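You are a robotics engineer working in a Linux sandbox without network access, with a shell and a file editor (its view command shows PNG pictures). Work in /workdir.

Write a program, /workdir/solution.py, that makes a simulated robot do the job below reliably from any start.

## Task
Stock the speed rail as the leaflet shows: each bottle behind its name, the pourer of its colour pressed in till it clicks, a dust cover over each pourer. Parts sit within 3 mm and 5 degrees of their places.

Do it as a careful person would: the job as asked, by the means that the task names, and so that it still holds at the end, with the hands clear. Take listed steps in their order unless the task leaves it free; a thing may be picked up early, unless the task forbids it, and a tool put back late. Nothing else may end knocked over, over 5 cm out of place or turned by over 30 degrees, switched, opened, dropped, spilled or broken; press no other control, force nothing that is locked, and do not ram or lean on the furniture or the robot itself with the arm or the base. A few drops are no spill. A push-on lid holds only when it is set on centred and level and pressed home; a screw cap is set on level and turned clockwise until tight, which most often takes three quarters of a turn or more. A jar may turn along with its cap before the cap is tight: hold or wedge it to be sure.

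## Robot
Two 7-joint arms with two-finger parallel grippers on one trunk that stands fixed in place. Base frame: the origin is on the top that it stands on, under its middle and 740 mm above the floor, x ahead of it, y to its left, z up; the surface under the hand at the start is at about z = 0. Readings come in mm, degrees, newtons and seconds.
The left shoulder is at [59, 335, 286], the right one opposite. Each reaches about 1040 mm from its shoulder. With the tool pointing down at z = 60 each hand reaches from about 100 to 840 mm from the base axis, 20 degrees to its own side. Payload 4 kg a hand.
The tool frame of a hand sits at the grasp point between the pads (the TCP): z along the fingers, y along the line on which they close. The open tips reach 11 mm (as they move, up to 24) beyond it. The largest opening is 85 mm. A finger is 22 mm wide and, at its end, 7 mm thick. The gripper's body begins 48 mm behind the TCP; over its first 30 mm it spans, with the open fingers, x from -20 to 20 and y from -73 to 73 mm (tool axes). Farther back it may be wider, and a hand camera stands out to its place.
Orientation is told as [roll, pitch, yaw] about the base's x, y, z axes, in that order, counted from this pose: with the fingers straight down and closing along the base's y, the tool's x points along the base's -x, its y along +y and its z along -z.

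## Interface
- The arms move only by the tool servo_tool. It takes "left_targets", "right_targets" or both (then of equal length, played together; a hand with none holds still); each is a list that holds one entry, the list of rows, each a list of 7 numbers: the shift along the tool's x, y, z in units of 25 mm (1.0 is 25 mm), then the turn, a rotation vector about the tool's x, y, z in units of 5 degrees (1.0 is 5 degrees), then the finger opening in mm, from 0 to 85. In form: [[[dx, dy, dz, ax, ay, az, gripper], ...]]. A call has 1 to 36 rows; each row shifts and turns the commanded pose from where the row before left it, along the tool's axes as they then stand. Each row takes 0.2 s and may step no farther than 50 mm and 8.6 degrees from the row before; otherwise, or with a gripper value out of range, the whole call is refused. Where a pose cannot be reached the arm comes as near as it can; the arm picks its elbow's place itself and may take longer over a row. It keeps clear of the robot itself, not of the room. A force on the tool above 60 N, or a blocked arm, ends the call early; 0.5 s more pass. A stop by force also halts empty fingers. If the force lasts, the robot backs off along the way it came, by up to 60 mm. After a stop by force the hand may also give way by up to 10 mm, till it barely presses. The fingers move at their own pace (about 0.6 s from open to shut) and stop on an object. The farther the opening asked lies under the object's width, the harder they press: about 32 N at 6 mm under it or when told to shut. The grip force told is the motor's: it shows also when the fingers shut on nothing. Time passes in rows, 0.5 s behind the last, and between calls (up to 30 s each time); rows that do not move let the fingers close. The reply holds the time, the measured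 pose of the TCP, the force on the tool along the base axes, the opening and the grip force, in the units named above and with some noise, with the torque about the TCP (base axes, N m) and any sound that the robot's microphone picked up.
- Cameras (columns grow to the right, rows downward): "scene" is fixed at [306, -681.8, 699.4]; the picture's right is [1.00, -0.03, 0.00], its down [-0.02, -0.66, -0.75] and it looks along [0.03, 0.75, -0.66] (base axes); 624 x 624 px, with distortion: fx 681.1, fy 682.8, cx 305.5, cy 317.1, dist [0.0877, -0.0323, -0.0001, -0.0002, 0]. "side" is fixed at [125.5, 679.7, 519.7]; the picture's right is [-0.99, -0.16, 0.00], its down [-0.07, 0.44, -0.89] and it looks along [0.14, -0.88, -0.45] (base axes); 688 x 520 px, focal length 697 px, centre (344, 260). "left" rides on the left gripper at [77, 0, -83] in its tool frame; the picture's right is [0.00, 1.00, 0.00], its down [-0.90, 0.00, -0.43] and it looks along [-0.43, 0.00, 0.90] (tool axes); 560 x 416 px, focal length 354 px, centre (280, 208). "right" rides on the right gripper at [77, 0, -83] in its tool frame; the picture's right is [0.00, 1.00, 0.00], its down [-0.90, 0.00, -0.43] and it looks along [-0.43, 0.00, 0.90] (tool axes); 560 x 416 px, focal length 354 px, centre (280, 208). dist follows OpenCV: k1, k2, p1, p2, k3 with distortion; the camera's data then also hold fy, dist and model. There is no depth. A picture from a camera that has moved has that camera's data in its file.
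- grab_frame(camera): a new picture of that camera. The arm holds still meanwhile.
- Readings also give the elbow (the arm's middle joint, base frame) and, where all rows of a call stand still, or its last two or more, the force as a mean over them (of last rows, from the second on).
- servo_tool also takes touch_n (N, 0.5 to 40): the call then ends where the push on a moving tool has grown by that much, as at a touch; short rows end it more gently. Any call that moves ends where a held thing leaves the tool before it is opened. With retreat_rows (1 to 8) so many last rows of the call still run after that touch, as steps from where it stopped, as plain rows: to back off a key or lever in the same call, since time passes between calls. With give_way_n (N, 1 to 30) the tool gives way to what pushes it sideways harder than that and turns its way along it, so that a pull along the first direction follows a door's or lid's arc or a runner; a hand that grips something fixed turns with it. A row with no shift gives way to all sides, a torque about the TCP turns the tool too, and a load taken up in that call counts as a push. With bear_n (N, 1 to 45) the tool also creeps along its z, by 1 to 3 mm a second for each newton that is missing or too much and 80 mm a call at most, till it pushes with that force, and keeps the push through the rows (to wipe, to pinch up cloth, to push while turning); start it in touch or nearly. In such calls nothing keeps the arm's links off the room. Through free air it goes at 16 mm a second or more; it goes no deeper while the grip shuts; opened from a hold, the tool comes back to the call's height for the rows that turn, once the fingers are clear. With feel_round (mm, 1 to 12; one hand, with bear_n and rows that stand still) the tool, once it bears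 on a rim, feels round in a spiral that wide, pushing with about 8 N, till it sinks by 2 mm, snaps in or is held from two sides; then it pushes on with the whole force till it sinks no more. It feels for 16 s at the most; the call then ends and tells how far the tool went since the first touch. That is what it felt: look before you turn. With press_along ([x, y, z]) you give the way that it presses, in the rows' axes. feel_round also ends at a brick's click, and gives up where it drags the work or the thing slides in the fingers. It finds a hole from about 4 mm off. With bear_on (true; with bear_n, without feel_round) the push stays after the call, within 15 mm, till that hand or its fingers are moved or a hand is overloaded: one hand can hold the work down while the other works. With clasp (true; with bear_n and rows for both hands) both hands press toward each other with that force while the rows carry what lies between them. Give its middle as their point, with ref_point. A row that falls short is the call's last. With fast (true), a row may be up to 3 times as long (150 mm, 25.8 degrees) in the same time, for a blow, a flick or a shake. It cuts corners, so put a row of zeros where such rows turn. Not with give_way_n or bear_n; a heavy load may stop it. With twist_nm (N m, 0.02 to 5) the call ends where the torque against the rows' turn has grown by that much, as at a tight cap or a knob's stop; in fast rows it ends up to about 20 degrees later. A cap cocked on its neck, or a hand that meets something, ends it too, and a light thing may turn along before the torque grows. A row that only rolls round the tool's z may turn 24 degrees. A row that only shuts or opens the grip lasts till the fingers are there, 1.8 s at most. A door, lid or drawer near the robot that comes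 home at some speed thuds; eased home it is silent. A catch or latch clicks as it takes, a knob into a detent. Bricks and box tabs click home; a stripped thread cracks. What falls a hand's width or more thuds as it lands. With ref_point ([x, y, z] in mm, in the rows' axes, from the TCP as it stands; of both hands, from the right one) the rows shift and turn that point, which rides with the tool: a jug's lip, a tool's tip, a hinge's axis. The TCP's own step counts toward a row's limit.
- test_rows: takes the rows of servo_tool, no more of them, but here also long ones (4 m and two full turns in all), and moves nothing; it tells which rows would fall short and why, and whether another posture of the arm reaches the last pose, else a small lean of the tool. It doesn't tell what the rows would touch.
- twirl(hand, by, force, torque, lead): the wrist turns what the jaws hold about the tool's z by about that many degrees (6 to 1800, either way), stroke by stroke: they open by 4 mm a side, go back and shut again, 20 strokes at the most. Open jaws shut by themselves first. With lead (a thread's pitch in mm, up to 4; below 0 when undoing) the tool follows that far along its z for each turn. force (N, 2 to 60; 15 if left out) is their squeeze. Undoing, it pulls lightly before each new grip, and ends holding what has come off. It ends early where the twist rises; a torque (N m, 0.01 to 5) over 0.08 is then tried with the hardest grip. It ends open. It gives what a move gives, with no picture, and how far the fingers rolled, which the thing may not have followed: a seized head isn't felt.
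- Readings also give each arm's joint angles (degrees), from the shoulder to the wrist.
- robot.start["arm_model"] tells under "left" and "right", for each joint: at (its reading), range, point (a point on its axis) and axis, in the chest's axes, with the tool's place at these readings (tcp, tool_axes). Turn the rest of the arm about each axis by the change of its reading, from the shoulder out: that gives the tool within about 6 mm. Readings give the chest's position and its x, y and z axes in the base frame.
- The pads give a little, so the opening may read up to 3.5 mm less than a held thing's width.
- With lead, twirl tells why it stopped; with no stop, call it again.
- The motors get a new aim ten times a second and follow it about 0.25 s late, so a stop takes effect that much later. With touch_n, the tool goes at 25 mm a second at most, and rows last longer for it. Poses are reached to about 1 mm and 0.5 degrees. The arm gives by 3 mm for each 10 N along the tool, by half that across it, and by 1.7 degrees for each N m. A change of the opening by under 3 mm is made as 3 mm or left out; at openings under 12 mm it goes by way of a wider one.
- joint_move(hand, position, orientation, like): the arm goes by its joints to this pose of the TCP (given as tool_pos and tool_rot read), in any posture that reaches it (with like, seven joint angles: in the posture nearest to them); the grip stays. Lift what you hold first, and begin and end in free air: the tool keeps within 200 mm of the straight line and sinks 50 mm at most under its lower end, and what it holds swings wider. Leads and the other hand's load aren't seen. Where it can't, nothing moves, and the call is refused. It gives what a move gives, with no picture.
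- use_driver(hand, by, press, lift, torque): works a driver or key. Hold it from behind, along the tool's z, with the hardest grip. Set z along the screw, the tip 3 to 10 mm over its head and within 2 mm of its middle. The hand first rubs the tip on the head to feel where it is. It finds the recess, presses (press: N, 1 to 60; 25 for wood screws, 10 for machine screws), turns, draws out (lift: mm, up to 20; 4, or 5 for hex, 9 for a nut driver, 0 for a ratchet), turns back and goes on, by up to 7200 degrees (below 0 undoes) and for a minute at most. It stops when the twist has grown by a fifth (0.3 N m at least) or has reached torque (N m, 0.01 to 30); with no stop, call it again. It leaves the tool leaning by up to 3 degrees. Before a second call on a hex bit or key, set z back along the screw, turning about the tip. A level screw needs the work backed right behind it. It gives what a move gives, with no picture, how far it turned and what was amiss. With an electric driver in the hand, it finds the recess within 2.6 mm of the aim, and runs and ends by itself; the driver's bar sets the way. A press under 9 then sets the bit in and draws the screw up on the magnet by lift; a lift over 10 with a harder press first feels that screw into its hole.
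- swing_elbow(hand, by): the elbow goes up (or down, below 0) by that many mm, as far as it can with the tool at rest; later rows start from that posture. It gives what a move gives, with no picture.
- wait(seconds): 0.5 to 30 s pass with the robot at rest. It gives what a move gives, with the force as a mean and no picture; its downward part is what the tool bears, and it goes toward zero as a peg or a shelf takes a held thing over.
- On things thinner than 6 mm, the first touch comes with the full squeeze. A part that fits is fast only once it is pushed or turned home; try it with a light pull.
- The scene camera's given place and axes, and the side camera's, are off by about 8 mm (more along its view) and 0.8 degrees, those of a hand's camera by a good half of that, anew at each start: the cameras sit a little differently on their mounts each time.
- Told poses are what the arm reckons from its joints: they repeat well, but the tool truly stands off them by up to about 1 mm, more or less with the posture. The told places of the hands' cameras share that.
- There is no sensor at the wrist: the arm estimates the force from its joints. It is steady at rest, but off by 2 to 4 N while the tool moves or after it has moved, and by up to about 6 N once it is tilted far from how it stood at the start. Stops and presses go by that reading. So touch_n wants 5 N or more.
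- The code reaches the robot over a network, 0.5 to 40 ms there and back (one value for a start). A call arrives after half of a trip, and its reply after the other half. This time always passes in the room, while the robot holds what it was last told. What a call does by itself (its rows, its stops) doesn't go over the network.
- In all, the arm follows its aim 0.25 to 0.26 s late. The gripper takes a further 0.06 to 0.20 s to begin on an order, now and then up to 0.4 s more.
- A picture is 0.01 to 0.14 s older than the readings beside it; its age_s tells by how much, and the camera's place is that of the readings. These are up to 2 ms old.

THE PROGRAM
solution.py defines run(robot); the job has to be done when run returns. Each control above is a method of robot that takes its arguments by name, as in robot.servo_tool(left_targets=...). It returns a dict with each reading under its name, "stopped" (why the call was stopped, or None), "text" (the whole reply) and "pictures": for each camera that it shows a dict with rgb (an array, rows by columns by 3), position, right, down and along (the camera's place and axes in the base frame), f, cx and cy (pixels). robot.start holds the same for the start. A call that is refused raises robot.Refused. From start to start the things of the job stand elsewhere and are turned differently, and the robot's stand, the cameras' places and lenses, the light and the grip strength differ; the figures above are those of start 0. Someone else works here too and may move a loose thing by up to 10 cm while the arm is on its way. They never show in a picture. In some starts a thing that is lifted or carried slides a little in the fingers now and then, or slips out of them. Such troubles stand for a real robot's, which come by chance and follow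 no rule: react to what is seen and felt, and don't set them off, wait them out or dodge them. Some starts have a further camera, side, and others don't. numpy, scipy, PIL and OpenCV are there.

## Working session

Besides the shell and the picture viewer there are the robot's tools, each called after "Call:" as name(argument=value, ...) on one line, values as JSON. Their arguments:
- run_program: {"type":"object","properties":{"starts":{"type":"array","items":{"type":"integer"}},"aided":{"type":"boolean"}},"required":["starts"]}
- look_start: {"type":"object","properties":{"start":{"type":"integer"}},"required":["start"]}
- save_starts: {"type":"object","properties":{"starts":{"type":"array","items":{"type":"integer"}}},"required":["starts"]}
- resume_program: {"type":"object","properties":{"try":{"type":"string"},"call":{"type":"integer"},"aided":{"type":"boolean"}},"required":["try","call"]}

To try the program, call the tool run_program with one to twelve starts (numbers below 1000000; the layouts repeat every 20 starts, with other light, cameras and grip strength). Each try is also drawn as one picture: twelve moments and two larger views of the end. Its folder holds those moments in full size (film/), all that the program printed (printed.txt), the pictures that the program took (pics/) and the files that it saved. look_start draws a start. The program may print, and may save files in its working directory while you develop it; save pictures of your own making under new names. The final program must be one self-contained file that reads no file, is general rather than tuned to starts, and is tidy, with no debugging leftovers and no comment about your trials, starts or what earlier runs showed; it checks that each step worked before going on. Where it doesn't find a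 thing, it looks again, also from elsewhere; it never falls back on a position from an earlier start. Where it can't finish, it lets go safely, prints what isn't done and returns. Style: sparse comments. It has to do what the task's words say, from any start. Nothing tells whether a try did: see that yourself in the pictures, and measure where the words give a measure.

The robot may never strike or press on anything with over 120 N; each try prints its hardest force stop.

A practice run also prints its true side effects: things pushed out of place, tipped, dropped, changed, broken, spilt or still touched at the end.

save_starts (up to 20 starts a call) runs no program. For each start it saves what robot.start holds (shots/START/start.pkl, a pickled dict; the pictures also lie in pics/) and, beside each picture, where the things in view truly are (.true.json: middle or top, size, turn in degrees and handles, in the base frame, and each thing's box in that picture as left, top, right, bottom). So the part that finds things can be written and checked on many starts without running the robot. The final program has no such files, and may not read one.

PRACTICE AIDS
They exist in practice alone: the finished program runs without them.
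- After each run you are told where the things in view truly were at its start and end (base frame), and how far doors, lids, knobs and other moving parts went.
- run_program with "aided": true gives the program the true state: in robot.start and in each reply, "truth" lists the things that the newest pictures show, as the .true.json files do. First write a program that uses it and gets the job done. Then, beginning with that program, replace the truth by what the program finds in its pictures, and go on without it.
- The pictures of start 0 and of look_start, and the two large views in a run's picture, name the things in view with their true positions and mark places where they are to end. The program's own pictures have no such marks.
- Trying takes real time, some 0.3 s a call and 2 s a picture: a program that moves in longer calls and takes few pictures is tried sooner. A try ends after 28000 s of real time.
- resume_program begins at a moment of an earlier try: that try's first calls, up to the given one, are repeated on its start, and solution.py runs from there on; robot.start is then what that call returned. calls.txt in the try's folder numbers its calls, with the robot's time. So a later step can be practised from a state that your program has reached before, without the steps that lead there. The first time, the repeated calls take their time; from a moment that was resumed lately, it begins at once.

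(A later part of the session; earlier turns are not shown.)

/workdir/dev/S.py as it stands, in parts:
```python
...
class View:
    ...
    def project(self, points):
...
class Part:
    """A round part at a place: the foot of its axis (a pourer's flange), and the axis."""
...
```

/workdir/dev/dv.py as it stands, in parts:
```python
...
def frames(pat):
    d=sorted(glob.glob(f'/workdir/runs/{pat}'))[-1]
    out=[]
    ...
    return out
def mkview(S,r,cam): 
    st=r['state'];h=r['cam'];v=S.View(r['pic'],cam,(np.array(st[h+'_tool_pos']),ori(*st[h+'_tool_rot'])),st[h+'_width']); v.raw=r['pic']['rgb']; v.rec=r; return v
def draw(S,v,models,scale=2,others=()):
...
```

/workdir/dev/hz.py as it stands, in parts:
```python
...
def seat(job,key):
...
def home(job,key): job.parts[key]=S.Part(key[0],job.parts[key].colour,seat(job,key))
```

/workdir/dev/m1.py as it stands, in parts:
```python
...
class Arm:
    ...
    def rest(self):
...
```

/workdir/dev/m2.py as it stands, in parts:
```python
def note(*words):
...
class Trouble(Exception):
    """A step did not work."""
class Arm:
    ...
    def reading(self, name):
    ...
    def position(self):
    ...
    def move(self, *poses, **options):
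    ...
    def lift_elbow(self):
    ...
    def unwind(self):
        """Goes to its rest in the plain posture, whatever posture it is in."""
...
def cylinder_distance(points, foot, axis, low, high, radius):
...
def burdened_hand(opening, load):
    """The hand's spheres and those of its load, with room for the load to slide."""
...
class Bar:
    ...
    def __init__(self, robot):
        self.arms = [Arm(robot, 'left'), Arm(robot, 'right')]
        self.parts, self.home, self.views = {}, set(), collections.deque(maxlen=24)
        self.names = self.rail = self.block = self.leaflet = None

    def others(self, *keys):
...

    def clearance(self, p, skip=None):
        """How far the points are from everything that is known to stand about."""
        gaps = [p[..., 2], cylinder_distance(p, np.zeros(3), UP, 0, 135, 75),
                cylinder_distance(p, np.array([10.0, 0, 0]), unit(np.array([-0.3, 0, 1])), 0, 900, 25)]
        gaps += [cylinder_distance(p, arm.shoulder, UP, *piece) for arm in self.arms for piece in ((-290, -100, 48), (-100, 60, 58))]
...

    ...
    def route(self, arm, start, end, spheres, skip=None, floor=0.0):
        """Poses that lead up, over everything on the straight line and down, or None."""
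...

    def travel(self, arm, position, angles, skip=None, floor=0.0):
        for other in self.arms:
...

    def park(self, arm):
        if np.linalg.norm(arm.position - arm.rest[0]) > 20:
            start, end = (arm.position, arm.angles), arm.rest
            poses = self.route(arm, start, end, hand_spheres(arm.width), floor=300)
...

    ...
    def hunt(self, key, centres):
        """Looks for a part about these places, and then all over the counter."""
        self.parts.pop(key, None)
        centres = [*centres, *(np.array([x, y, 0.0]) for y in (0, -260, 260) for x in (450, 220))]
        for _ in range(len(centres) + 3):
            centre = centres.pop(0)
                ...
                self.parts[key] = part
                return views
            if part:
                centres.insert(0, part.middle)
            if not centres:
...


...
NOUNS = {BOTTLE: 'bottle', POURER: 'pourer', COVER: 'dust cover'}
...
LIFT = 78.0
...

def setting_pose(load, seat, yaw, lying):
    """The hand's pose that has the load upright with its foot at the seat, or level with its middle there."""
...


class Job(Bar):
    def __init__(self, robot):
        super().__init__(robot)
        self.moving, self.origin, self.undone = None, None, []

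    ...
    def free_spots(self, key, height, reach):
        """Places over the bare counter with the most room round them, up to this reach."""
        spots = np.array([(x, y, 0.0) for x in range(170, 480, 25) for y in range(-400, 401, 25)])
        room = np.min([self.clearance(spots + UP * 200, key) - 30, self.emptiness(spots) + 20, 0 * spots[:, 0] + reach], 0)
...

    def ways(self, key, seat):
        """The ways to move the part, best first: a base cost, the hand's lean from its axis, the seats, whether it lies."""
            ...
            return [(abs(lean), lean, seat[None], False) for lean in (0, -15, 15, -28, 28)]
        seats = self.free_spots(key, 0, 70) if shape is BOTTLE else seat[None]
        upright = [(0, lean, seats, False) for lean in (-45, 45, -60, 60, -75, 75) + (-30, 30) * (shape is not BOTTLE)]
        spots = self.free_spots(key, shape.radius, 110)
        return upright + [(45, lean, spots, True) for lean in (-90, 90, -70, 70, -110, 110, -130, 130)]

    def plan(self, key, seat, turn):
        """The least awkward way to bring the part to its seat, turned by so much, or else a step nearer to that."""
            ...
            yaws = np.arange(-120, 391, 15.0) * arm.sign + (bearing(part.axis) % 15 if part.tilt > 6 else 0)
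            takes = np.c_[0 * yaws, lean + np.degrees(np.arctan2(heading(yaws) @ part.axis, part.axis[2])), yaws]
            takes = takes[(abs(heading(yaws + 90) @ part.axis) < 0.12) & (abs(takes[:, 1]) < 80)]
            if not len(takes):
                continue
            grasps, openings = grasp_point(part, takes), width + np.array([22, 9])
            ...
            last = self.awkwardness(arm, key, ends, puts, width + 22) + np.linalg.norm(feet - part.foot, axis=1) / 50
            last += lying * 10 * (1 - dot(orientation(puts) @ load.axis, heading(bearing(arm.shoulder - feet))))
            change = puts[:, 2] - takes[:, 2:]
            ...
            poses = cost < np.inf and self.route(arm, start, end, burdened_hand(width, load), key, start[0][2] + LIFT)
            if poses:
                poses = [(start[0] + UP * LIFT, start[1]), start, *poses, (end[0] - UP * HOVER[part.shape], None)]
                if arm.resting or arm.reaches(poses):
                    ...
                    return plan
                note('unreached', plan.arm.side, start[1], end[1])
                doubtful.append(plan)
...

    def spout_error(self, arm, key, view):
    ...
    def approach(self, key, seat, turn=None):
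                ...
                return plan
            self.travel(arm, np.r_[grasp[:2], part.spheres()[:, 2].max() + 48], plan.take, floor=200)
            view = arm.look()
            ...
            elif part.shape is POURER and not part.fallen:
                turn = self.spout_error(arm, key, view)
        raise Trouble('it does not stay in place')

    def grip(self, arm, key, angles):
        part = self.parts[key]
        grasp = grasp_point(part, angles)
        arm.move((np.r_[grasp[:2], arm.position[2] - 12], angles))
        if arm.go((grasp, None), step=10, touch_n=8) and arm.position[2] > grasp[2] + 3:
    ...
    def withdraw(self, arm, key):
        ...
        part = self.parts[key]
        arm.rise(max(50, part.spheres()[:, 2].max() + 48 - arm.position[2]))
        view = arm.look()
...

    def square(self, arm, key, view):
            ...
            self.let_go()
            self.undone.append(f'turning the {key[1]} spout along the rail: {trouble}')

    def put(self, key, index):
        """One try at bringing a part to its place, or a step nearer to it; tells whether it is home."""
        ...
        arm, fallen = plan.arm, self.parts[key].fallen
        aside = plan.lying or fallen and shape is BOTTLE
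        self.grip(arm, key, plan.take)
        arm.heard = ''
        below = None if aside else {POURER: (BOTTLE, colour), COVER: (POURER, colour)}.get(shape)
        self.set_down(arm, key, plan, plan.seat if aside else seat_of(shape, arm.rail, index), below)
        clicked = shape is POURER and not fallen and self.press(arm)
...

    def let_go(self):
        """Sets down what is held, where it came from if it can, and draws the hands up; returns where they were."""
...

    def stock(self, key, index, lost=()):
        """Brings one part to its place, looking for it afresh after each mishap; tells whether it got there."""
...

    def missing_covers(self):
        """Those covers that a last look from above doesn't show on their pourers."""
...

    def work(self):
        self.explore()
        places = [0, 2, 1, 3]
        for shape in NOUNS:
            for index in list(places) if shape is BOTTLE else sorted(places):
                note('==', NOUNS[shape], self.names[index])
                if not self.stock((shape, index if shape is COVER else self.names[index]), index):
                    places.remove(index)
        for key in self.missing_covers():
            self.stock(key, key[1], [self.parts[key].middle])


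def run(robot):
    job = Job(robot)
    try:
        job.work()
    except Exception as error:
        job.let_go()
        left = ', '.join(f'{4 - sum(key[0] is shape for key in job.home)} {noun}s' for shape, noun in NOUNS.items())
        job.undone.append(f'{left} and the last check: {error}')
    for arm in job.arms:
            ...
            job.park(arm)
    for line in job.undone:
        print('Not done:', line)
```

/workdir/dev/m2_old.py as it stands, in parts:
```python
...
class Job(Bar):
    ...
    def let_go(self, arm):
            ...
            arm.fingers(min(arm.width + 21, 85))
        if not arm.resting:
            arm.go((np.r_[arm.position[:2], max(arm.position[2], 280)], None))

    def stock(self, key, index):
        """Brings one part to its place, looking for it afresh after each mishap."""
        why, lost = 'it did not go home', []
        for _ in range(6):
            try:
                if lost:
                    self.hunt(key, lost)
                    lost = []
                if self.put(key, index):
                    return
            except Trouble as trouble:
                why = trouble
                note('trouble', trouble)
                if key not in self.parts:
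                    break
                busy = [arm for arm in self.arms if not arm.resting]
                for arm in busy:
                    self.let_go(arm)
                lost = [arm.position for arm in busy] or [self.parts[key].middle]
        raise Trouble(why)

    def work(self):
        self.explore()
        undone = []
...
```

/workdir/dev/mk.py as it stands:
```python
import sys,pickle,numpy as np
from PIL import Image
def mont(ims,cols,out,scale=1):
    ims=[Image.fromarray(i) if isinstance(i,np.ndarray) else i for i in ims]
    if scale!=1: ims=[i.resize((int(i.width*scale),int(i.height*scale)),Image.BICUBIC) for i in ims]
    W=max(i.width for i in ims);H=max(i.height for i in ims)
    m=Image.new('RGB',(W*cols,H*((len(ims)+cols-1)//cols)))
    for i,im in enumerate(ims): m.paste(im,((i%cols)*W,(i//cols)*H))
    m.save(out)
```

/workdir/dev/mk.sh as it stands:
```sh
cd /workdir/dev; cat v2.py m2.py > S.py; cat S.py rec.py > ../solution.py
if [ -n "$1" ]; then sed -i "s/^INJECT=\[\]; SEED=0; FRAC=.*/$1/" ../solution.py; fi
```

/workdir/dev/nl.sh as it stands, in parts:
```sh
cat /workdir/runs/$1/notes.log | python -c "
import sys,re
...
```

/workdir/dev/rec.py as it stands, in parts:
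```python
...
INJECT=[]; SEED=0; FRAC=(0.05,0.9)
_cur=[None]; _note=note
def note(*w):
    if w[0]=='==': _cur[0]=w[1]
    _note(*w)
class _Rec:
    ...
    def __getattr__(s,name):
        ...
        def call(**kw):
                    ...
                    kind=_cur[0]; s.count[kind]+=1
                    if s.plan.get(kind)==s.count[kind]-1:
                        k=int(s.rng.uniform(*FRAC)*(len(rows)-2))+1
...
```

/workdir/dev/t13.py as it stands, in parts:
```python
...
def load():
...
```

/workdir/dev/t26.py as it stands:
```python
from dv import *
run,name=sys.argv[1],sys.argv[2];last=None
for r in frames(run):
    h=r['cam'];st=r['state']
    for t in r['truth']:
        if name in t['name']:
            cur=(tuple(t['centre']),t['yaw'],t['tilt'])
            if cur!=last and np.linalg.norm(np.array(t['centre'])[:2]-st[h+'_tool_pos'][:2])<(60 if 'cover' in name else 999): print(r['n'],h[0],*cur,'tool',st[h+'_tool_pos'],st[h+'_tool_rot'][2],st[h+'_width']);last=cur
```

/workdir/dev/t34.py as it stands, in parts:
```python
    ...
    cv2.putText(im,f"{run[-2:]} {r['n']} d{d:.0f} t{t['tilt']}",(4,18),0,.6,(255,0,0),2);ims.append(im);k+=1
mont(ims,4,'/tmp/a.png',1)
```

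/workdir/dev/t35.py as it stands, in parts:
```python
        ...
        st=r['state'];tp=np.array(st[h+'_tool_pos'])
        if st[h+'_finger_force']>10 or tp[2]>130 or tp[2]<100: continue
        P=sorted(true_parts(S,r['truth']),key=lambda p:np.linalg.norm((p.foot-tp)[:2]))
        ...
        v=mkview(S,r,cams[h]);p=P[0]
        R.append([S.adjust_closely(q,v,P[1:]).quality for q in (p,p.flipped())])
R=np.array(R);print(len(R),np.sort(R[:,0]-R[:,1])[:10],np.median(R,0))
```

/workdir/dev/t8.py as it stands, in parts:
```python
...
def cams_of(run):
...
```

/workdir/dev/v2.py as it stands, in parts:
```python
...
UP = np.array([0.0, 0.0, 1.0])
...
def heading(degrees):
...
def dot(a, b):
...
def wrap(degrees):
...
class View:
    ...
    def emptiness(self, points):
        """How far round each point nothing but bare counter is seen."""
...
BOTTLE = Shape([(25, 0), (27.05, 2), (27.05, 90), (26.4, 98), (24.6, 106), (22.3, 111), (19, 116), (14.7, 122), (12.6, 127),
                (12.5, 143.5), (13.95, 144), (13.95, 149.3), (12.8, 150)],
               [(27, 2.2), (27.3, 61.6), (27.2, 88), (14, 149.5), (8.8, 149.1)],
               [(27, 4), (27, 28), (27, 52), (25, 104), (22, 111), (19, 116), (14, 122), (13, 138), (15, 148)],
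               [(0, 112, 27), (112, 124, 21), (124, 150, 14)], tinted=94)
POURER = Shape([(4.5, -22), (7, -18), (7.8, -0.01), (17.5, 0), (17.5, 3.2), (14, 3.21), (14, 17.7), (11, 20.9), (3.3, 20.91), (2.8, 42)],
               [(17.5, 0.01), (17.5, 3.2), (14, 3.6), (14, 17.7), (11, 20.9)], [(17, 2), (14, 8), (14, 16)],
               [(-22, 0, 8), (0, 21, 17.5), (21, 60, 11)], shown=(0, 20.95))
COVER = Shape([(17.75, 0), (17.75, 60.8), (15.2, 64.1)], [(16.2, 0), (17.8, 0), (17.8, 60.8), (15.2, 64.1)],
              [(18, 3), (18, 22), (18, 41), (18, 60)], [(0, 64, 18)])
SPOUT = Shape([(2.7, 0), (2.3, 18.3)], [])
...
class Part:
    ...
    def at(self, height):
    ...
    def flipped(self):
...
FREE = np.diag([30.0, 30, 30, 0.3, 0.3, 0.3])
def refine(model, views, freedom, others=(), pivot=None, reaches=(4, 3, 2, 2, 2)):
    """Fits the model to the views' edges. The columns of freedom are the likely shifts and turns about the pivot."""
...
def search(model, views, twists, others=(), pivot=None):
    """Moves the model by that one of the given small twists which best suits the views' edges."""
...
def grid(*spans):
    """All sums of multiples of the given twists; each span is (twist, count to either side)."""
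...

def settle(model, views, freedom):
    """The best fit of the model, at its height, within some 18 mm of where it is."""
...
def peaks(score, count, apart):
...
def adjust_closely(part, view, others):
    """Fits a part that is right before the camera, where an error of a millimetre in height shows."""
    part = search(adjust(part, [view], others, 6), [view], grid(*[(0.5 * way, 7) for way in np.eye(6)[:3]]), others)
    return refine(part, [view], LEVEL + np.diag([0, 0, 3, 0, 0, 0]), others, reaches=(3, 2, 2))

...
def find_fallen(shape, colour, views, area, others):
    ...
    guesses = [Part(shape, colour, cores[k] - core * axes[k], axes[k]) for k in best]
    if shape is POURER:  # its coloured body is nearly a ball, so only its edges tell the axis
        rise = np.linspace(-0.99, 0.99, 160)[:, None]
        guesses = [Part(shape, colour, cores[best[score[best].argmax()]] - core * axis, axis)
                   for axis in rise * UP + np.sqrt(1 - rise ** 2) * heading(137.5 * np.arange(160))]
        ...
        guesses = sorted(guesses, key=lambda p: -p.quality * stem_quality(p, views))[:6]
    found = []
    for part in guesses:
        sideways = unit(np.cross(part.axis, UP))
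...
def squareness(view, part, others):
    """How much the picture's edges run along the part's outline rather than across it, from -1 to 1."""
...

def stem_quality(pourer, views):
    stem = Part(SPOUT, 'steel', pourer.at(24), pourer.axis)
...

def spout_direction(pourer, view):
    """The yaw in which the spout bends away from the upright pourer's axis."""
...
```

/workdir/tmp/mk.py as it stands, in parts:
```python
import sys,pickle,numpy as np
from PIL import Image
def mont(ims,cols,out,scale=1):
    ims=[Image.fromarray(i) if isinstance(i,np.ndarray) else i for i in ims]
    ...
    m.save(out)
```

```bash
cd /workdir/dev; python - <<'E'
v=open('v2.py').read();m=open('m2.py').read()
def rep(s,a,b):
    assert s.count(a)==1,(a,s.count(a)); return s.replace(a,b)
v=rep(v,"LEVEL + np.diag([0, 0, 3, 0, 0, 0])","np.diag([30, 30, 3, 0.04 * part.fallen, 0.04 * part.fallen, 0.3])")
m=rep(m,"seats = self.free_spots(key, 0, 70) if shape is BOTTLE else seat[None]","seats = seat[None] if shape is POURER else self.free_spots(key, 0, 70)")
m=rep(m,"aside = plan.lying or fallen and shape is BOTTLE","aside = plan.lying or fallen and shape is not POURER")
m=rep(m,"takes = np.c_[0 * yaws, lean + np.degrees(np.arctan2(heading(yaws) @ part.axis, part.axis[2])), yaws]","takes = np.c_[0 * yaws, wrap(lean + np.degrees(np.arctan2(heading(yaws) @ part.axis, part.axis[2]))), yaws]")
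m=rep(m,"last += lying * 10 *","last += abs(puts[:, 1]) / 6 * part.fallen + lying * 10 *")
m=rep(m,'''                turn = self.spout_error(arm, key, view)
        raise''','''                turn = self.spout_error(arm, key, view)
            elif part.shape is COVER and key in self.strayed:
                ends = [adjust_closely(p, view, self.others(key)) for p in (self.parts[key], self.parts[key].flipped())]
                note('ends', ends[0].quality, ends[1].quality)
                if ends[1].quality > ends[0].quality + 0.02:
                    self.parts[key], watching = self.parts[key].flipped(), None
        raise''')
m=rep(m,"self.parts, self.home, self.views = {}, set(), collections.deque(maxlen=24)","self.parts, self.home, self.strayed = {}, set(), set()\n        self.views = collections.deque(maxlen=24)")
m=rep(m,'''        self.parts.pop(key, None)
''','''        self.parts.pop(key, None)
        self.strayed.add(key)
''')
m=rep(m,"                return views\n            if part:","                return\n            if part:")
m=rep(m,"self.moving, self.origin, self.undone = None, None, []","self.moving, self.origin, self.undone = None, None, {}")
m=rep(m,"self.undone.append(f'turning the {key[1]} spout along the rail: {trouble}')","self.undone[key[1]] = f'turning the {key[1]} spout along the rail: {trouble}'")
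old=m[m.index("    def stock(self"):m.index("    def missing_covers")]
m=rep(m,old,'''    def stock(self, key, index):
        """Brings one part to its place, looking for it afresh after each mishap."""
        self.moving, why = key, 'it did not go home'
        for _ in range(7):
            try:
                if key not in self.parts:
                    self.hunt(key, [])
                if self.put(key, index):
                    self.home.add(key)
                    self.undone.pop(key, None)
                    return
            except Trouble as trouble:
                note('trouble', trouble)
                again, why = str(trouble) == why, str(trouble)
                places = self.let_go()
                if key in self.parts:
                    with contextlib.suppress(Trouble):
                        self.hunt(key, places or [self.parts[key].middle])
                if again or key not in self.parts:
                    break
        self.undone[key] = f'the {self.names[index]} place from its {NOUNS[key[0]]} on: {why}'

''')
old=m[m.index("        places = [0, 2, 1, 3]"):m.index("def run(robot)")]
m=rep(m,old,'''        places = [0, 2, 1, 3]
        for shape in NOUNS:
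            keys = {index: (shape, index if shape is COVER else self.names[index]) for index in places}
            for index in 2 * places:  # a second round for parts that others were in the way of
                if keys[index] not in self.home:
                    note('==', NOUNS[shape], self.names[index])
                    self.stock(keys[index], index)
            places = sorted(index for index in places if keys[index] in self.home)
        for key in self.missing_covers():
            self.home.remove(key)
            with contextlib.suppress(Trouble):
                self.hunt(key, [self.parts[key].middle])
            self.stock(key, key[1])


''')
m=rep(m,"job.undone.append(f'{left} and the last check: {error}')","job.undone['rest'] = f'{left} and the last check: {error}'")
m=rep(m,"for line in job.undone:","for line in job.undone.values():")
open('v2.py','w').write(v);open('m2.py','w').write(m)
r=open('rec.py').read()
r=rep(r,"if w[0]=='==': _cur[0]=w[1]","if w[0]=='==': _cur[0]=w[1]; _cur[1]=w[2]")
r=rep(r,"_cur=[None]","_cur=[None,None]; _done=set()")
r=rep(r,"if s.plan.get(kind)==s.count[kind]-1:","if s.plan.get(kind)==s.count[kind]-1 or kind+'*' in INJECT and tuple(_cur) not in _done:\n                        _done.add(tuple(_cur))")
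open('rec.py','w').write(r)
E
cat > end.py <<'E'
from dv import *
import os,re
for d in sorted(glob.glob('/workdir/runs/'+sys.argv[1])):
    print(os.path.basename(d),open(d+'/printed.txt').read().strip()[:300])
    L=[l.strip() for l in open(d+'/notes.log')];out=[];cur='explore';last=None
    for l in L:
        w=None
        if l.startswith('=='):cur=l[3:].replace('dust ','');last=None
        elif l.startswith('INJ'):w='I'+l[7:]
        elif l.startswith('trouble'):w=None if 'slipped' in l and last and last[0]=='I' else 'T:'+l[8:34]
        elif l.startswith('spot'):
            c=re.findall(r'\[([^\]]*)\] (\d+) (-?\d+) ([\d.]+)',l)
            if c:b=max(c,key=lambda c:float(c[3]));w='s('+','.join(str(round(float(x))) for x in b[0].split(','))+f') t{b[1]} q{b[3]}' if float(b[3])>.5 else 's-'
        elif l.startswith('ends'):a=l.split();w='FLIP' if float(a[2])>float(a[1])+.02 else None
        elif l.startswith('unreached'):w='U'
        elif l.startswith('spout') and abs(float(l.split()[1]))>3.2:w=l
        elif l.startswith('plan') and l.endswith(('True','False')):a=re.findall(r'\[([^\]]*)\]',l);w='p'+l.split()[2][0]+'/'.join(str(round(float(x.split(',')[1]))) for x in a[:2])+'L'*l.endswith('True')
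        elif l.startswith('placed') and last:w='ok'
        if w and w!=last:
            if cur: out.append('\n  ['+cur+']');cur=''
            out.append(w);last=w
    print(' '.join(out))
E
sh mk.sh "INJECT=['pourer*','dust cover*']; SEED=0; FRAC=(0.05,0.25)"; python -c "import S"
```

```text
(no output)
```

Call:
run_program(starts=[44,23], aided=true)

```text
start 44: the program ran to its end; ended at 1023 s after 536 calls; force stops 0; side effects: none; picture: runs/018_start44/film.png
truly, at the start (base frame, mm): green house bottle middle [374.0, -161.0, 75.0], turned 33.0 degrees; dust cover middle [420.0, 232.0, 32.0], turned -55.0 degrees; yellow house bottle middle [246.0, 315.0, 75.0], turned -71.0 degrees; dust cover middle [427.0, 121.0, 32.0], turned -76.0 degrees; orange house bottle middle [223.0, -152.0, 75.0], turned -70.0 degrees; dust cover middle [406.0, 60.0, 32.0], turned 3.0 degrees; purple house bottle middle [416.0, 368.0, 75.0], turned -122.0 degrees; dust cover middle [430.0, -11.0, 32.0], turned -87.0 degrees; green pourer middle [203.0, 88.0, 49.0], turned -46.0 degrees; yellow pourer middle [194.0, 220.0, 49.0], turned 19.0 degrees; orange pourer middle [208.0, 22.0, 49.0], turned 84.0 degrees; purple pourer middle [199.0, 154.0, 49.0], turned 149.0 degrees; purple straw middle [365.0, 475.0, 88.0], turned -90.0 degrees; purple straw middle [320.0, 475.0, 88.0], turned -90.0 degrees; purple straw middle [275.0, 475.0, 88.0], turned -90.0 degrees; ice cone middle [430.0, 580.0, 54.0], turned 50.0 degrees
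truly, at the end (base frame, mm): green house bottle middle [311.0, 209.0, 79.0], turned 36.0 degrees; dust cover middle [311.0, 210.0, 189.0], turned 44.0 degrees; yellow house bottle middle [309.0, 129.0, 79.0], turned -72.0 degrees; dust cover middle [310.0, 128.0, 189.0], turned 75.0 degrees; orange house bottle middle [309.0, 51.0, 79.0], turned -70.0 degrees; dust cover middle [406.0, 60.0, 32.0], turned 3.0 degrees; purple house bottle middle [309.0, -30.0, 79.0], turned -122.0 degrees; dust cover middle [310.0, -30.0, 189.0], turned -155.0 degrees; green pourer middle [311.0, 209.0, 173.0], turned -90.0 degrees; yellow pourer middle [309.0, 129.0, 173.0], turned -91.0 degrees; orange pourer middle [219.0, 29.0, 56.0], turned 63.0 degrees; purple pourer middle [309.0, -30.0, 173.0], turned -91.0 degrees; purple straw middle [275.0, 475.0, 88.0], turned -90.0 degrees; purple straw middle [320.0, 475.0, 88.0], turned -90.0 degrees; purple straw middle [365.0, 475.0, 88.0], turned -90.0 degrees; ice cone middle [250.0, 580.0, 54.0], turned -90.0 degrees
Not done: the orange place from its pourer on: no hand has room to take it

start 23: the program ran to its end; ended at 1039 s after 590 calls; force stops 0; side effects: none; picture: runs/018_start23/film.png
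truly, at the start (base frame, mm): green house bottle middle [430.0, -279.0, 75.0], turned -23.0 degrees; dust cover middle [483.0, 135.0, 32.0], turned -120.0 degrees; yellow house bottle middle [201.0, 176.0, 75.0], turned -66.0 degrees; dust cover middle [465.0, 35.0, 32.0], turned -67.0 degrees; orange house bottle middle [283.0, -239.0, 75.0], turned -61.0 degrees; dust cover middle [483.0, -41.0, 32.0], turned 10.0 degrees; purple house bottle middle [416.0, 234.0, 75.0], turned -118.0 degrees; dust cover middle [477.0, -103.0, 32.0], turned -67.0 degrees; green pourer middle [251.0, -43.0, 49.0], turned -50.0 degrees; yellow pourer middle [251.0, 89.0, 49.0], turned 15.0 degrees; orange pourer middle [251.0, -109.0, 49.0], turned 80.0 degrees; purple pourer middle [251.0, 23.0, 49.0], turned 145.0 degrees; purple straw middle [415.0, 375.0, 88.0], turned -90.0 degrees; purple straw middle [370.0, 375.0, 88.0], turned -90.0 degrees; purple straw middle [325.0, 375.0, 88.0], turned -90.0 degrees; straw block middle [370.0, 375.0, 24.0], turned 0.0 degrees
truly, at the end (base frame, mm): green house bottle middle [359.0, 109.0, 79.0], turned -23.0 degrees; dust cover middle [360.0, 109.0, 189.0], turned 16.0 degrees; yellow house bottle middle [359.0, 29.0, 79.0], turned -65.0 degrees; dust cover middle [360.0, 29.0, 189.0], turned -61.0 degrees; orange house bottle middle [359.0, -49.0, 79.0], turned -61.0 degrees; dust cover middle [360.0, -48.0, 189.0], turned 82.0 degrees; purple house bottle middle [360.0, -130.0, 79.0], turned -118.0 degrees; dust cover middle [361.0, -130.0, 189.0], turned 91.0 degrees; green pourer middle [359.0, 109.0, 173.0], turned -89.0 degrees; yellow pourer middle [359.0, 29.0, 173.0], turned -90.0 degrees; orange pourer middle [359.0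, -49.0, 173.0], turned -92.0 degrees; purple pourer middle [360.0, -130.0, 173.0], turned -90.0 degrees; purple straw middle [325.0, 375.0, 88.0], turned -90.0 degrees; purple straw middle [370.0, 375.0, 88.0], turned -90.0 degrees; ice cone middle [300.0, 480.0, 54.0], turned -90.0 degrees; purple straw middle [415.0, 375.0, 88.0], turned -90.0 degrees
```

```bash
cd /workdir/dev; python end.py '018*' | cut -c1-420; python t26.py 018_start44 "orange pourer" | cut -c1-60
```

```text
018_start23 

  [pourer green] I3 s(264,-29,62) t0 q0.86 ok 
  [pourer yellow] I2 s(249,88,40) t0 q0.88 ok 
  [pourer orange] I7 s(273,-96,62) t0 q0.82 ok 
  [pourer purple] I5 s(265,4,62) t0 q0.83 ok 
  [cover green] I2 s(464,165,16) t89 q0.76 pl-44/45 ok 
  [cover yellow] I3 s(460,35,32) t0 q0.6 ok 
  [cover orange] I3 s(495,-12,15) t90 q0.66 pr0/0L ok pr0/0L FLIP pr0/0L ok T:it is not where it was put s(182,191,16) t89 q0.84 pr-1/0L ok pr0/0L FLIP pr0/0L ok pr0/0L FLIP pr45/-45 T:the right hand has no free s- s(171,176,17) t92 q0.75 s(171,175,16) t91 q0.81 pr46/-45 T:the right hand has no free s(171,175,16) t91 q0.82 
  [cover purple] I2 s(456,-12,15) t90 q0.75 pl20/20L ok pl45/-45 T:it does not go in s(446,-277,16) t90 q0.7 pr-30/60 ok 
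  [cover orange] pr-31/60 ok
018_start44 Not done: the orange place from its pourer on: no hand has room to take it

  [pourer green] I1 s(204,89,40) t0 q0.81 ok 
  [pourer yellow] I4 s(206,210,62) t0 q0.85 ok 
  [pourer orange] I4 s(213,25,33) t168 q0.85 T:no hand has room to take i s(215,26,35) t177 q0.85 T:no hand has room to take i s(215,26,34) t176 q0.85 
  [pourer purple] I3 s(224,154,62) t0 q0.83 ok 
  [pourer orange] T:no hand has room to take i s(211,28,38) t147 q0.75 s(215,26,34) t176 q0.85 T:no hand has room to take i s(215,26,34) t177 q0.83 
  [cover green] I3 s(434,156,14) t83 q0.51 T:no hand has room to take i s- s(430,156,23) t62 q0.57 s(435,157,15) t91 q0.62 T:no hand has room to take i s(434,157,15) t91 q0.63 
  [cover yellow] I2 s- s(449,80,16) t93 q0.63 T:no hand has room to take i s(449,80,15) t93 q0.61 T:no hand has room to take i s(449,80,15) t93 q0.62 
  [cover purple] I3 s- s(466,-62,14) t90 q0.55 pr-20/-20L s(467,-62,17) t90 q0.64 pr0/0L ok T:it is not where it was put s(421,-178,16) t90 q0.75 pl45/-45 ok 
  [cover green] pl-1/0L ok pl0/0L ok pl-30/60 ok 
  [cover yellow] pr23/20L ok pr45/-45 ok
6 l (208.0, 22.0, 49.0) 84.0 0 tool [298.5, 0.7, 400.2] 90.1
116 r (208.0, 23.0, 49.0) 84.0 0 tool [310.8, 209.9, 229.9] 
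178 r (219.0, 29.0, 56.0) 63.0 24 tool [222.1, 27.7, 290.7] 
```

```bash
cd /workdir/dev; awk '/== dust cover orange/{f=1} f&&/^(ends|plan|touch|in hand|placed|trouble|before|==)/' ../runs/018_start23/notes.log | sed 's/\.0,/,/g;s/\.0\]/]/g;s/, /,/g;s/\(\.[0-9][0-9]\)[0-9]*/\1/g' | cut -c1-88 | awk '/^plan/{p=$0;next}{if(p)print p;p="";print}' | sed -n '5,62p' | grep -v "^before\|^placed" | head -44
```

```text
plan 84.99 right [-0,-0.43,-0.13] [0,0,-90.13] 57.2 [170,175,17.75] True
ends 0.74 0.71
plan 78.02 right [-0,-0.43,-0.52] [0,0,-90.52] 57.2 [170,175,17.75] True
in hand 34.4 [0.52,0.35,0.85] 90.03 0.82
touch True [-0.32,0.3,0.88]
plan 54.13 right [-0,-0.27,-90.94] [0,0,-90.94] 57.2 [170,175,17.75] True
ends 0.74 0.82
plan 59.19 right [-0,-0.27,-91.09] [0,0,-226.09] 57.2 [170,175,17.75] True
ends 0.75 0.72
plan 60.07 right [-0,-0.27,-90.73] [0,0,-225.73] 57.2 [170,175,17.75] True
in hand 35.2 [0.5,0.02,0.2] 90.03 0.63
touch True [0.19,0.84,0.57]
trouble it is not where it was put
plan 55.78 right [-0,-0.69,-227.68] [0,0,-92.68] 57.2 [170,175,17.75] True
ends 0.77 0.74
plan 49.26 right [-0,-0.69,-227.46] [0,0,-92.46] 57.2 [170,175,17.75] True
in hand 34.4 [-0.38,0.49,0.41] 89.88 0.83
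touch True [-0.1,0.07,1.09]
plan 46.83 right [-0,-0.12,-92.66] [0,0,-92.66] 57.2 [170,175,17.75] True
ends 0.72 0.8
plan 51.95 right [-0,-0.12,-92.49] [0,0,27.51] 57.2 [170,175,17.75] True
ends 0.73 0.7
plan 52.03 right [-0,-0.12,-92.49] [0,0,27.51] 57.2 [170,175,17.75] True
in hand 34.8 [-0.4,-0.39,0.16] 89.89 0.64
touch True [0.02,-0.91,-0.18]
plan 49.6 right [0,-0.19,27.44] [0,-0,42.44] 57.2 [245,250,17.75] True
ends 0.72 0.75
plan 45.76 right [0,44.81,27.38] [0,-45,-152.62] 57.2 [170,150,0] False
trouble the right hand has no free way
plan 48.05 right [0,45.71,27.22] [0,-45,-32.78] 57.2 [270,0,0] False
trouble the right hand has no free way
== dust cover purple
plan 9.44 right [-0,0,-210] [0,0,-210]
trouble it slipped out of the fingers
plan 78.73 left [0,19.59,28.96] [0,20,88.96] 57.2 [445,-275,17.75] True
ends 0.84 0.81
plan 72.26 left [0,19.59,29.24] [0,20,89.24] 57.2 [445,-275,17.75] True
in hand 35.2 [0.22,0.44,-2.13] 89.79 0.93
touch True [0.54,-0.89,2.1]
plan 41.35 left [0,45.19,86.68] [0,-45,41.68] 57.2 [270,0,0] False
ends 0.77 0.62
plan 38.1 left [0,45.19,88.71] [0,-45,28.71] 57.2 [270,0,0] False
in hand 35.6 [1.11,0.94,0.54] 0.66 0.88
touch True [0.84,-0.05,31.16]
```

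```bash
cd /workdir/dev; cat > t39.py <<'E'
from dv import *
import S,os
from t8 import cams_of
D=[];ims=[]
for d in sorted(glob.glob('/workdir/runs/01[68]*')):
    run=os.path.basename(d);cams=cams_of(run);seen=set()
    for r in frames(run):
        h=r['cam'];st=r['state'];tp=np.array(st[h+'_tool_pos']);rot=st[h+'_tool_rot']
        if st[h+'_finger_force']>10 or not 70<tp[2]<100:continue
        T=[t for t in r['truth'] if t['name']=='dust cover' and t['tilt']>80 and np.linalg.norm((t['centre']-tp)[:2])<30]
        if not T:continue
        k=(tuple(np.round(tp/8)),round(rot[1]/10))
        if k in seen:continue
        seen.add(k)
        v=mkview(S,r,cams[h]);a=S.heading(rot[2])
        p=S.Part(S.COVER,'black',np.array(T[0]['centre'])-32*a,a)
        e=[S.adjust_closely(q,v,[]) for q in(p,p.flipped())]
        if max(q.quality for q in e)<.55:continue
        D.append((dict(r,truth=None),cams[h],p))
        c=p.middle;u=v.project(c);s=np.linalg.norm(c-v.origin)*2.3/354
        im=cv2.warpAffine(v.raw,np.float32([[s,0,70-s*u[0]],[0,s,110-s*u[1]]]),(140,220),flags=cv2.INTER_CUBIC);im=np.uint8(255*(im/255)**.7)
        cv2.putText(im,f"{len(D)-1} {e[0].quality-e[1].quality:+.2f}",(2,14),0,.5,(255,0,0),2);ims.append(im)
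pickle.dump(D,open('/tmp/ends.pkl','wb'));mont(ims,9,'/tmp/a.png',1);print(len(D))
E
python t39.py
```

```text
33
```

View /tmp/a.png

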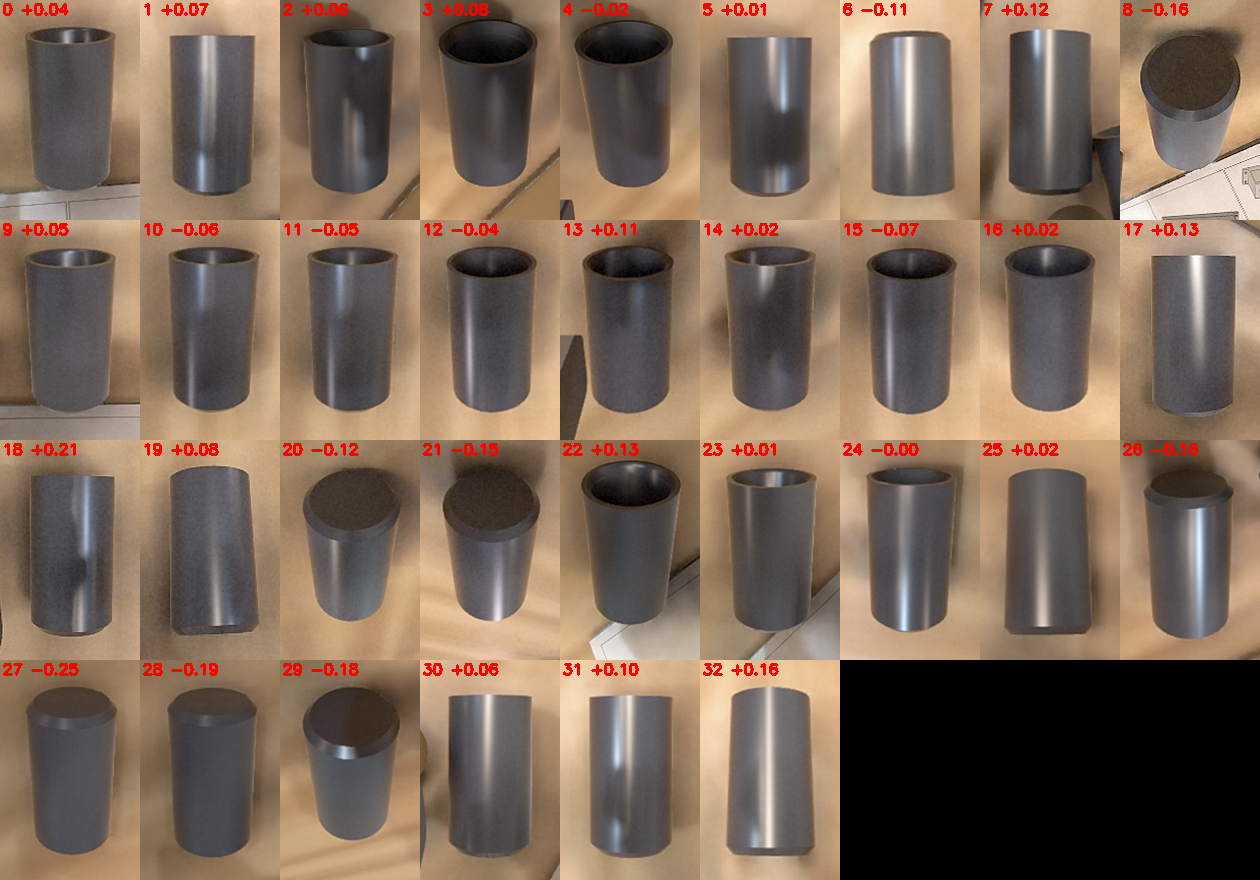

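```bash
cd /workdir/dev; cat > t40.py <<'E'
from dv import *
import S
D=pickle.load(open('/tmp/ends.pkl','rb'));neg=[6,8,20,21,26,27,28,29]
V=[mkview(S,r,c) for r,c,p in D]
for ring in ([],[(15.2,0)],[(15.6,0)],[(15.9,0)],[(16.2,0)]):
    S.COVER.rings=ring+[(17.8,0),(17.8,60.8),(15.2,64.1)];d=[]
    for v,(r,c,p) in zip(V,D):
        p.shape=S.COVER;e=[S.adjust_closely(q,v,[]) for q in(p,p.flipped())]
        e=[max(a.quality,S.adjust_closely(b.flipped(),v,[]).quality) for a,b in (e,e[::-1])];d.append(e[0]-e[1])
    d=np.array(d);print(ring,'closed',np.sort(d[neg])[-3:],'mouth',np.sort(np.delete(d,neg))[:6])
E
python t40.py; python t37.py '018_start44'; python t38.py pourer
```

```text
[] closed [0.03 0.03 0.04] mouth [-0.06 -0.04 -0.    0.    0.02  0.04]
[(15.2, 0)] closed [-0.16 -0.15 -0.14] mouth [-0.11 -0.08 -0.08 -0.07 -0.06 -0.04]
[(15.6, 0)] closed [-0.15 -0.14 -0.14] mouth [-0.09 -0.06 -0.04 -0.03 -0.03  0.01]
[(15.9, 0)] closed [-0.16 -0.15 -0.14] mouth [-0.05 -0.05 -0.02 -0.02 -0.01  0.  ]
[(16.2, 0)] closed [-0.15 -0.12 -0.11] mouth [-0.08 -0.06 -0.05 -0.02 -0.    0.01]
11
44 178 orange pourer [219.0, 29.0, 56.0] 24 -> [215.  26.  34.] 176 2 0.84 31.5 16s BAD
44 180 orange pourer [219.0, 29.0, 56.0] 24 -> [214.  26.  33.] 177 33 0.84 32.7 18s BAD
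2 of 4
```

```bash
cd /workdir/dev; sed -i 's/\[(16.2, 0), (17.8, 0)/[(15.9, 0), (17.8, 0)/' v2.py; sh mk.sh; sed -i '/^S.COVER.rings/d; s/R.append(\[S.adjust_closely(q,v,P\[1:\]).quality for q in (p,p.flipped())\])/R.append([S.adjust_closely(q,v,P[1:]).quality for q in (p,p.flipped())])/' t35.py; python t35.py; python t33.py "018_start44:orange pourer:178:4"
```

```text
41 [0.06 0.07 0.07 0.09 0.09 0.09 0.1  0.1  0.1  0.1 ] [0.75 0.62]
```

View /tmp/a.png

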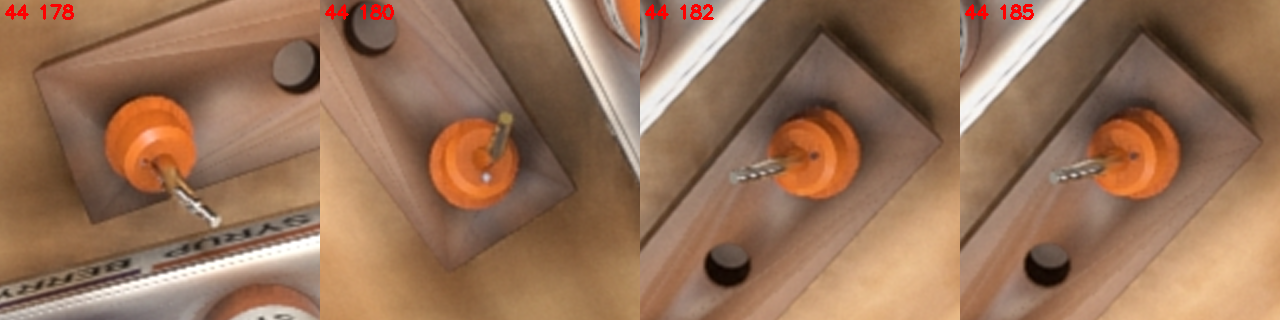

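```bash
cd /workdir/dev; python - <<'E'
v=open('v2.py').read();m=open('m2.py').read()
def rep(s,a,b):
    assert s.count(a)==1,(a,s.count(a)); return s.replace(a,b)
old=v[v.index("    if shape is POURER:  # its coloured"):v.index("    found = []\n    for part in guesses")]
v=rep(v,old,'''    if shape is POURER:
        guesses = aim_pourer(guesses[score[best].argmax()], views, others)
''')
old=v[v.index("def stem_quality"):v.index("def spout_direction")]
v=rep(v,old,'''def aim_pourer(rough, views, others):
    """The likeliest poses of a fallen pourer. Its coloured body is nearly a ball, so only edges tell its axis."""
    rise, fits = np.linspace(-0.5, 0.99, 130)[:, None], []
    for axis in rise * UP + np.sqrt(1 - rise ** 2) * heading(137.5 * np.arange(len(rise))):
        part = Part(POURER, rough.colour, rough.middle - POURER.middle * axis, axis)
        part = refine(search(part, views, cube_grid(1.5, 3), others), views, FREE, others, reaches=(3, 2))
        stem = Part(SPOUT, 'steel', part.at(24), part.axis)
        fits.append((part.quality * (0.3 + np.mean([squareness(view, stem, []) for view in views])), len(fits), part))
    return [part for *_, part in sorted(fits)[-6:]]


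def right_way_round(cover, view, others):
    """Whether the cover's mouth is at the end where it is believed to be. A mouth shows fainter edges than a top."""
    rate = lambda p: adjust_closely(p, view, others).quality + 0.055 * (dot(view.origin - p.foot, p.axis) < 0)
    return rate(cover) > rate(cover.flipped())


''')
v=rep(v,"grid(*[(0.5 * way, 7) for way in np.eye(6)[:3]])","cube_grid(0.5, 7)")
v=rep(v,'''def settle(''','''def cube_grid(step, count):
    return grid(*[(step * way, count) for way in np.eye(6)[:3]])


def settle(''')
old=m[m.index("            elif part.shape is COVER and key in self.strayed:"):m.index("        raise Trouble('it does not stay in place')")]
m=rep(m,old,'''            elif part.shape is COVER and key in self.strayed and not right_way_round(self.parts[key], view, self.others(key)):
                note('ends 0 1')
                self.parts[key], watching = self.parts[key].flipped(), None
''')
m=rep(m,'''    def clearance(self, p, skip=None):
        """How far the points are from everything that is known to stand about."""
        gaps = [p[..., 2], cylinder_distance(p, np.zeros(3), UP, 0, 135, 75),
''','''    def clearance(self, p, skip=None, counter=True):
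        """How far the points are from the robot, from everything that is known to stand about, and from the counter."""
        gaps = [p[..., 2] if counter else np.full(p.shape[:-1], np.inf), cylinder_distance(p, np.zeros(3), UP, 0, 135, 75),
''')
old=m[m.index("        spots = np.array([(x, y, 0.0) for x in range(170"):m.index("    def ways(self")]
m=rep(m,old,'''        spots = np.array([[(x, y, 0.0) for y in range(-400, 401, 25)] for x in range(200, 480, 25)])
        room = np.minimum(self.clearance(spots + UP * 200, key) - 30, self.clearance(spots + UP * 20, key, False))
        room = np.minimum(room, np.minimum(self.emptiness(spots) + 20, reach))
        score = (room > 45) * (room + 500 - np.linalg.norm(spots - self.parts[key].foot, axis=-1) / 100)
        return np.reshape([spots[k] for k in peaks(score, 8, 3)], (-1, 3)) + UP * height

''')
m=rep(m,"            if not len(takes):\n","            if not len(takes) or not len(seats):\n")
m=rep(m,"return upright + [(45, lean, spots, True) for lean","return upright + [(45 + 40 * self.rolled[key], lean, spots, True) for lean")
m=rep(m,"self.moving, self.origin, self.undone = None, None, {}","self.moving, self.origin, self.undone, self.rolled = None, None, {}, collections.Counter()")
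m=rep(m,"        arm.heard = ''\n","        arm.heard = ''\n        self.rolled[key] += plan.lying\n")
old=m[m.index("    def travel(self"):m.index("    def park(self")]
m=rep(m,old,'''    def path(self, arm, position, angles, skip=None, floor=0.0):
        """The hand's route from where it is, straight or by way of the open middle, or None."""
        spheres = burdened_hand(max(arm.width, arm.grip), arm.load)
        start, end = (arm.position, arm.angles), (np.array(position, float), np.array(angles, float))
        poses = self.route(arm, start, end, spheres, skip, floor)
        if poses:
            return poses
        via = np.array([380.0, 130.0 * arm.sign, 340.0]), np.array([0, 0, np.clip(arm.sign * end[1][2], 45, 200) * arm.sign])
        legs = self.route(arm, start, via, spheres, skip, floor), self.route(arm, via, end, spheres, skip, floor)
        return legs[0] + legs[1] if all(legs) else None

    def travel(self, arm, position, angles, skip=None, floor=0.0):
        for other in self.arms:
            if other is not arm:
                self.park(other)
        if not arm.load and abs(arm.reading('joint angles')[0]) > 130:
            arm.unwind()
        poses = self.path(arm, position, angles, skip, floor)
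        if not poses:
            raise Trouble(f'the {arm.side} hand has no free way')
        arm.move(*poses, step=30.0 if arm.load else 45.0)
        arm.lift_elbow()

''')
m=rep(m,"        if np.linalg.norm(arm.position - arm.rest[0]) > 20:\n            start, end","        if not arm.resting:\n            start, end")
m=rep(m,"            if poses:\n                poses = [(start[0] + UP * LIFT","            if poses and self.path(arm, over(part, start[0]), plan.take, floor=200):\n                poses = [(start[0] + UP * LIFT")
m=rep(m,"self.travel(arm, np.r_[grasp[:2], part.spheres()[:, 2].max() + 48], plan.take, floor=200)","self.travel(arm, over(part, grasp), plan.take, floor=200)")
m=rep(m,"arm.rise(max(50, part.spheres()[:, 2].max() + 48 - arm.position[2]))","arm.rise(max(50, (over(part, arm.position) - arm.position)[2]))")
m=rep(m,'''def setting_pose(''','''def over(part, point):
    """The place above this point at which the fingers clear the part."""
    return np.r_[point[:2], part.spheres()[:, 2].max() + 48]


def setting_pose(''')
open('v2.py','w').write(v);open('m2.py','w').write(m)
E
sh mk.sh "INJECT=['bottle*','pourer*','dust cover*']; SEED=1; FRAC=(0.05,0.25)"; python t38.py pourer; python t37.py '016*' '013*'; python t38.py pourer
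```

```text
4 of 4
36
10 of 10
```

Call:
run_program(starts=[48,27], aided=true)

```text
start 48: the program ran to its end; ended at 1068 s after 523 calls; force stops 0; side effects: none; picture: runs/019_start48/film.png
truly, at the start (base frame, mm): green house bottle middle [392.0, -199.0, 75.0], turned -92.0 degrees; dust cover middle [508.0, 166.0, 32.0], turned -96.0 degrees; yellow house bottle middle [325.0, 312.0, 75.0], turned -91.0 degrees; dust cover middle [502.0, 81.0, 32.0], turned 1.0 degrees; orange house bottle middle [264.0, -235.0, 75.0], turned -42.0 degrees; dust cover middle [447.0, -3.0, 32.0], turned -108.0 degrees; purple house bottle middle [473.0, 257.0, 75.0], turned 116.0 degrees; dust cover middle [464.0, -124.0, 32.0], turned 19.0 degrees; green pourer middle [221.0, 62.0, 49.0], turned -56.0 degrees; yellow pourer middle [235.0, 193.0, 49.0], turned 9.0 degrees; orange pourer middle [213.0, -4.0, 49.0], turned 74.0 degrees; purple pourer middle [228.0, 127.0, 49.0], turned 139.0 degrees; purple straw middle [370.0, 425.0, 88.0], turned -90.0 degrees; purple straw middle [415.0, 425.0, 88.0], turned -90.0 degrees; purple straw middle [325.0, 425.0, 88.0], turned -90.0 degrees; straw block middle [370.0, 425.0, 24.0], turned 0.0 degrees
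truly, at the end (base frame, mm): green house bottle middle [360.0, 159.0, 79.0], turned 169.0 degrees; dust cover middle [361.0, 160.0, 189.0], turned -143.0 degrees; yellow house bottle middle [417.0, 228.0, 27.0], turned -126.0 degrees; dust cover middle [502.0, 81.0, 32.0], turned 1.0 degrees; orange house bottle middle [360.0, -1.0, 79.0], turned -45.0 degrees; dust cover middle [447.0, -3.0, 32.0], turned -108.0 degrees; purple house bottle middle [359.0, -81.0, 79.0], turned 120.0 degrees; dust cover middle [360.0, -81.0, 189.0], turned 16.0 degrees; green pourer middle [360.0, 159.0, 173.0], turned -90.0 degrees; yellow pourer middle [235.0, 193.0, 49.0], turned 9.0 degrees; orange pourer middle [62.0, -14.0, 13.0], turned -20.0 degrees; purple pourer middle [359.0, -81.0, 173.0], turned -91.0 degrees; purple straw middle [325.0, 425.0, 88.0], turned -90.0 degrees; purple straw middle [370.0, 425.0, 88.0], turned -90.0 degrees; purple straw middle [415.0, 425.0, 88.0], turned -90.0 degrees; ice cone middle [300.0, 530.0, 54.0], turned -90.0 degrees
Not done: the yellow place from its bottle on: no hand has room to take it
Not done: the orange place from its pourer on: it was not found

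start 27: the program ran to its end; ended at 1340 s after 716 calls; force stops 0; side effects: none; picture: runs/019_start27/film.png
truly, at the start (base frame, mm): green house bottle middle [394.0, -270.0, 75.0], turned -132.0 degrees; dust cover middle [474.0, 144.0, 32.0], turned -113.0 degrees; yellow house bottle middle [249.0, 221.0, 75.0], turned -100.0 degrees; dust cover middle [453.0, 5.0, 32.0], turned -67.0 degrees; orange house bottle middle [178.0, -200.0, 75.0], turned 152.0 degrees; dust cover middle [476.0, -56.0, 32.0], turned 5.0 degrees; purple house bottle middle [353.0, 234.0, 75.0], turned 56.0 degrees; dust cover middle [452.0, -186.0, 32.0], turned -108.0 degrees; green pourer middle [228.0, -36.0, 49.0], turned -53.0 degrees; yellow pourer middle [236.0, 96.0, 49.0], turned 12.0 degrees; orange pourer middle [224.0, -102.0, 49.0], turned 77.0 degrees; purple pourer middle [232.0, 30.0, 49.0], turned 142.0 degrees; purple straw middle [415.0, 375.0, 88.0], turned -90.0 degrees; purple straw middle [370.0, 375.0, 88.0], turned -90.0 degrees; purple straw middle [325.0, 375.0, 88.0], turned -90.0 degrees; straw block middle [370.0, 375.0, 24.0], turned 0.0 degrees
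truly, at the end (base frame, mm): green house bottle middle [360.0, 109.0, 79.0], turned -128.0 degrees; dust cover middle [361.0, 108.0, 189.0], turned 20.0 degrees; yellow house bottle middle [359.0, 29.0, 79.0], turned -95.0 degrees; dust cover middle [360.0, 29.0, 189.0], turned 121.0 degrees; orange house bottle middle [359.0, -49.0, 79.0], turned -149.0 degrees; dust cover middle [437.0, -114.0, 18.0], turned -179.0 degrees; purple house bottle middle [359.0, -130.0, 79.0], turned 62.0 degrees; dust cover middle [438.0, -180.0, 32.0], turned -109.0 degrees; green pourer middle [360.0, 109.0, 173.0], turned -89.0 degrees; yellow pourer middle [359.0, 29.0, 173.0], turned -90.0 degrees; orange pourer middle [359.0, -49.0, 173.0], turned -89.0 degrees; purple pourer middle [359.0, -130.0, 173.0], turned -90.0 degrees; ice cone middle [300.0, 480.0, 54.0], turned -90.0 degrees; purple straw middle [369.0, 354.0, 88.0], turned -58.0 degrees; purple straw middle [407.0, 378.0, 88.0], turned -62.0 degrees; ice cone middle [390.0, 480.0, 54.0], turned -20.0 degrees
Not done: the orange place from its dust cover on: no hand has room to take it
Not done: the purple place from its dust cover on: no hand has room to take it
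```

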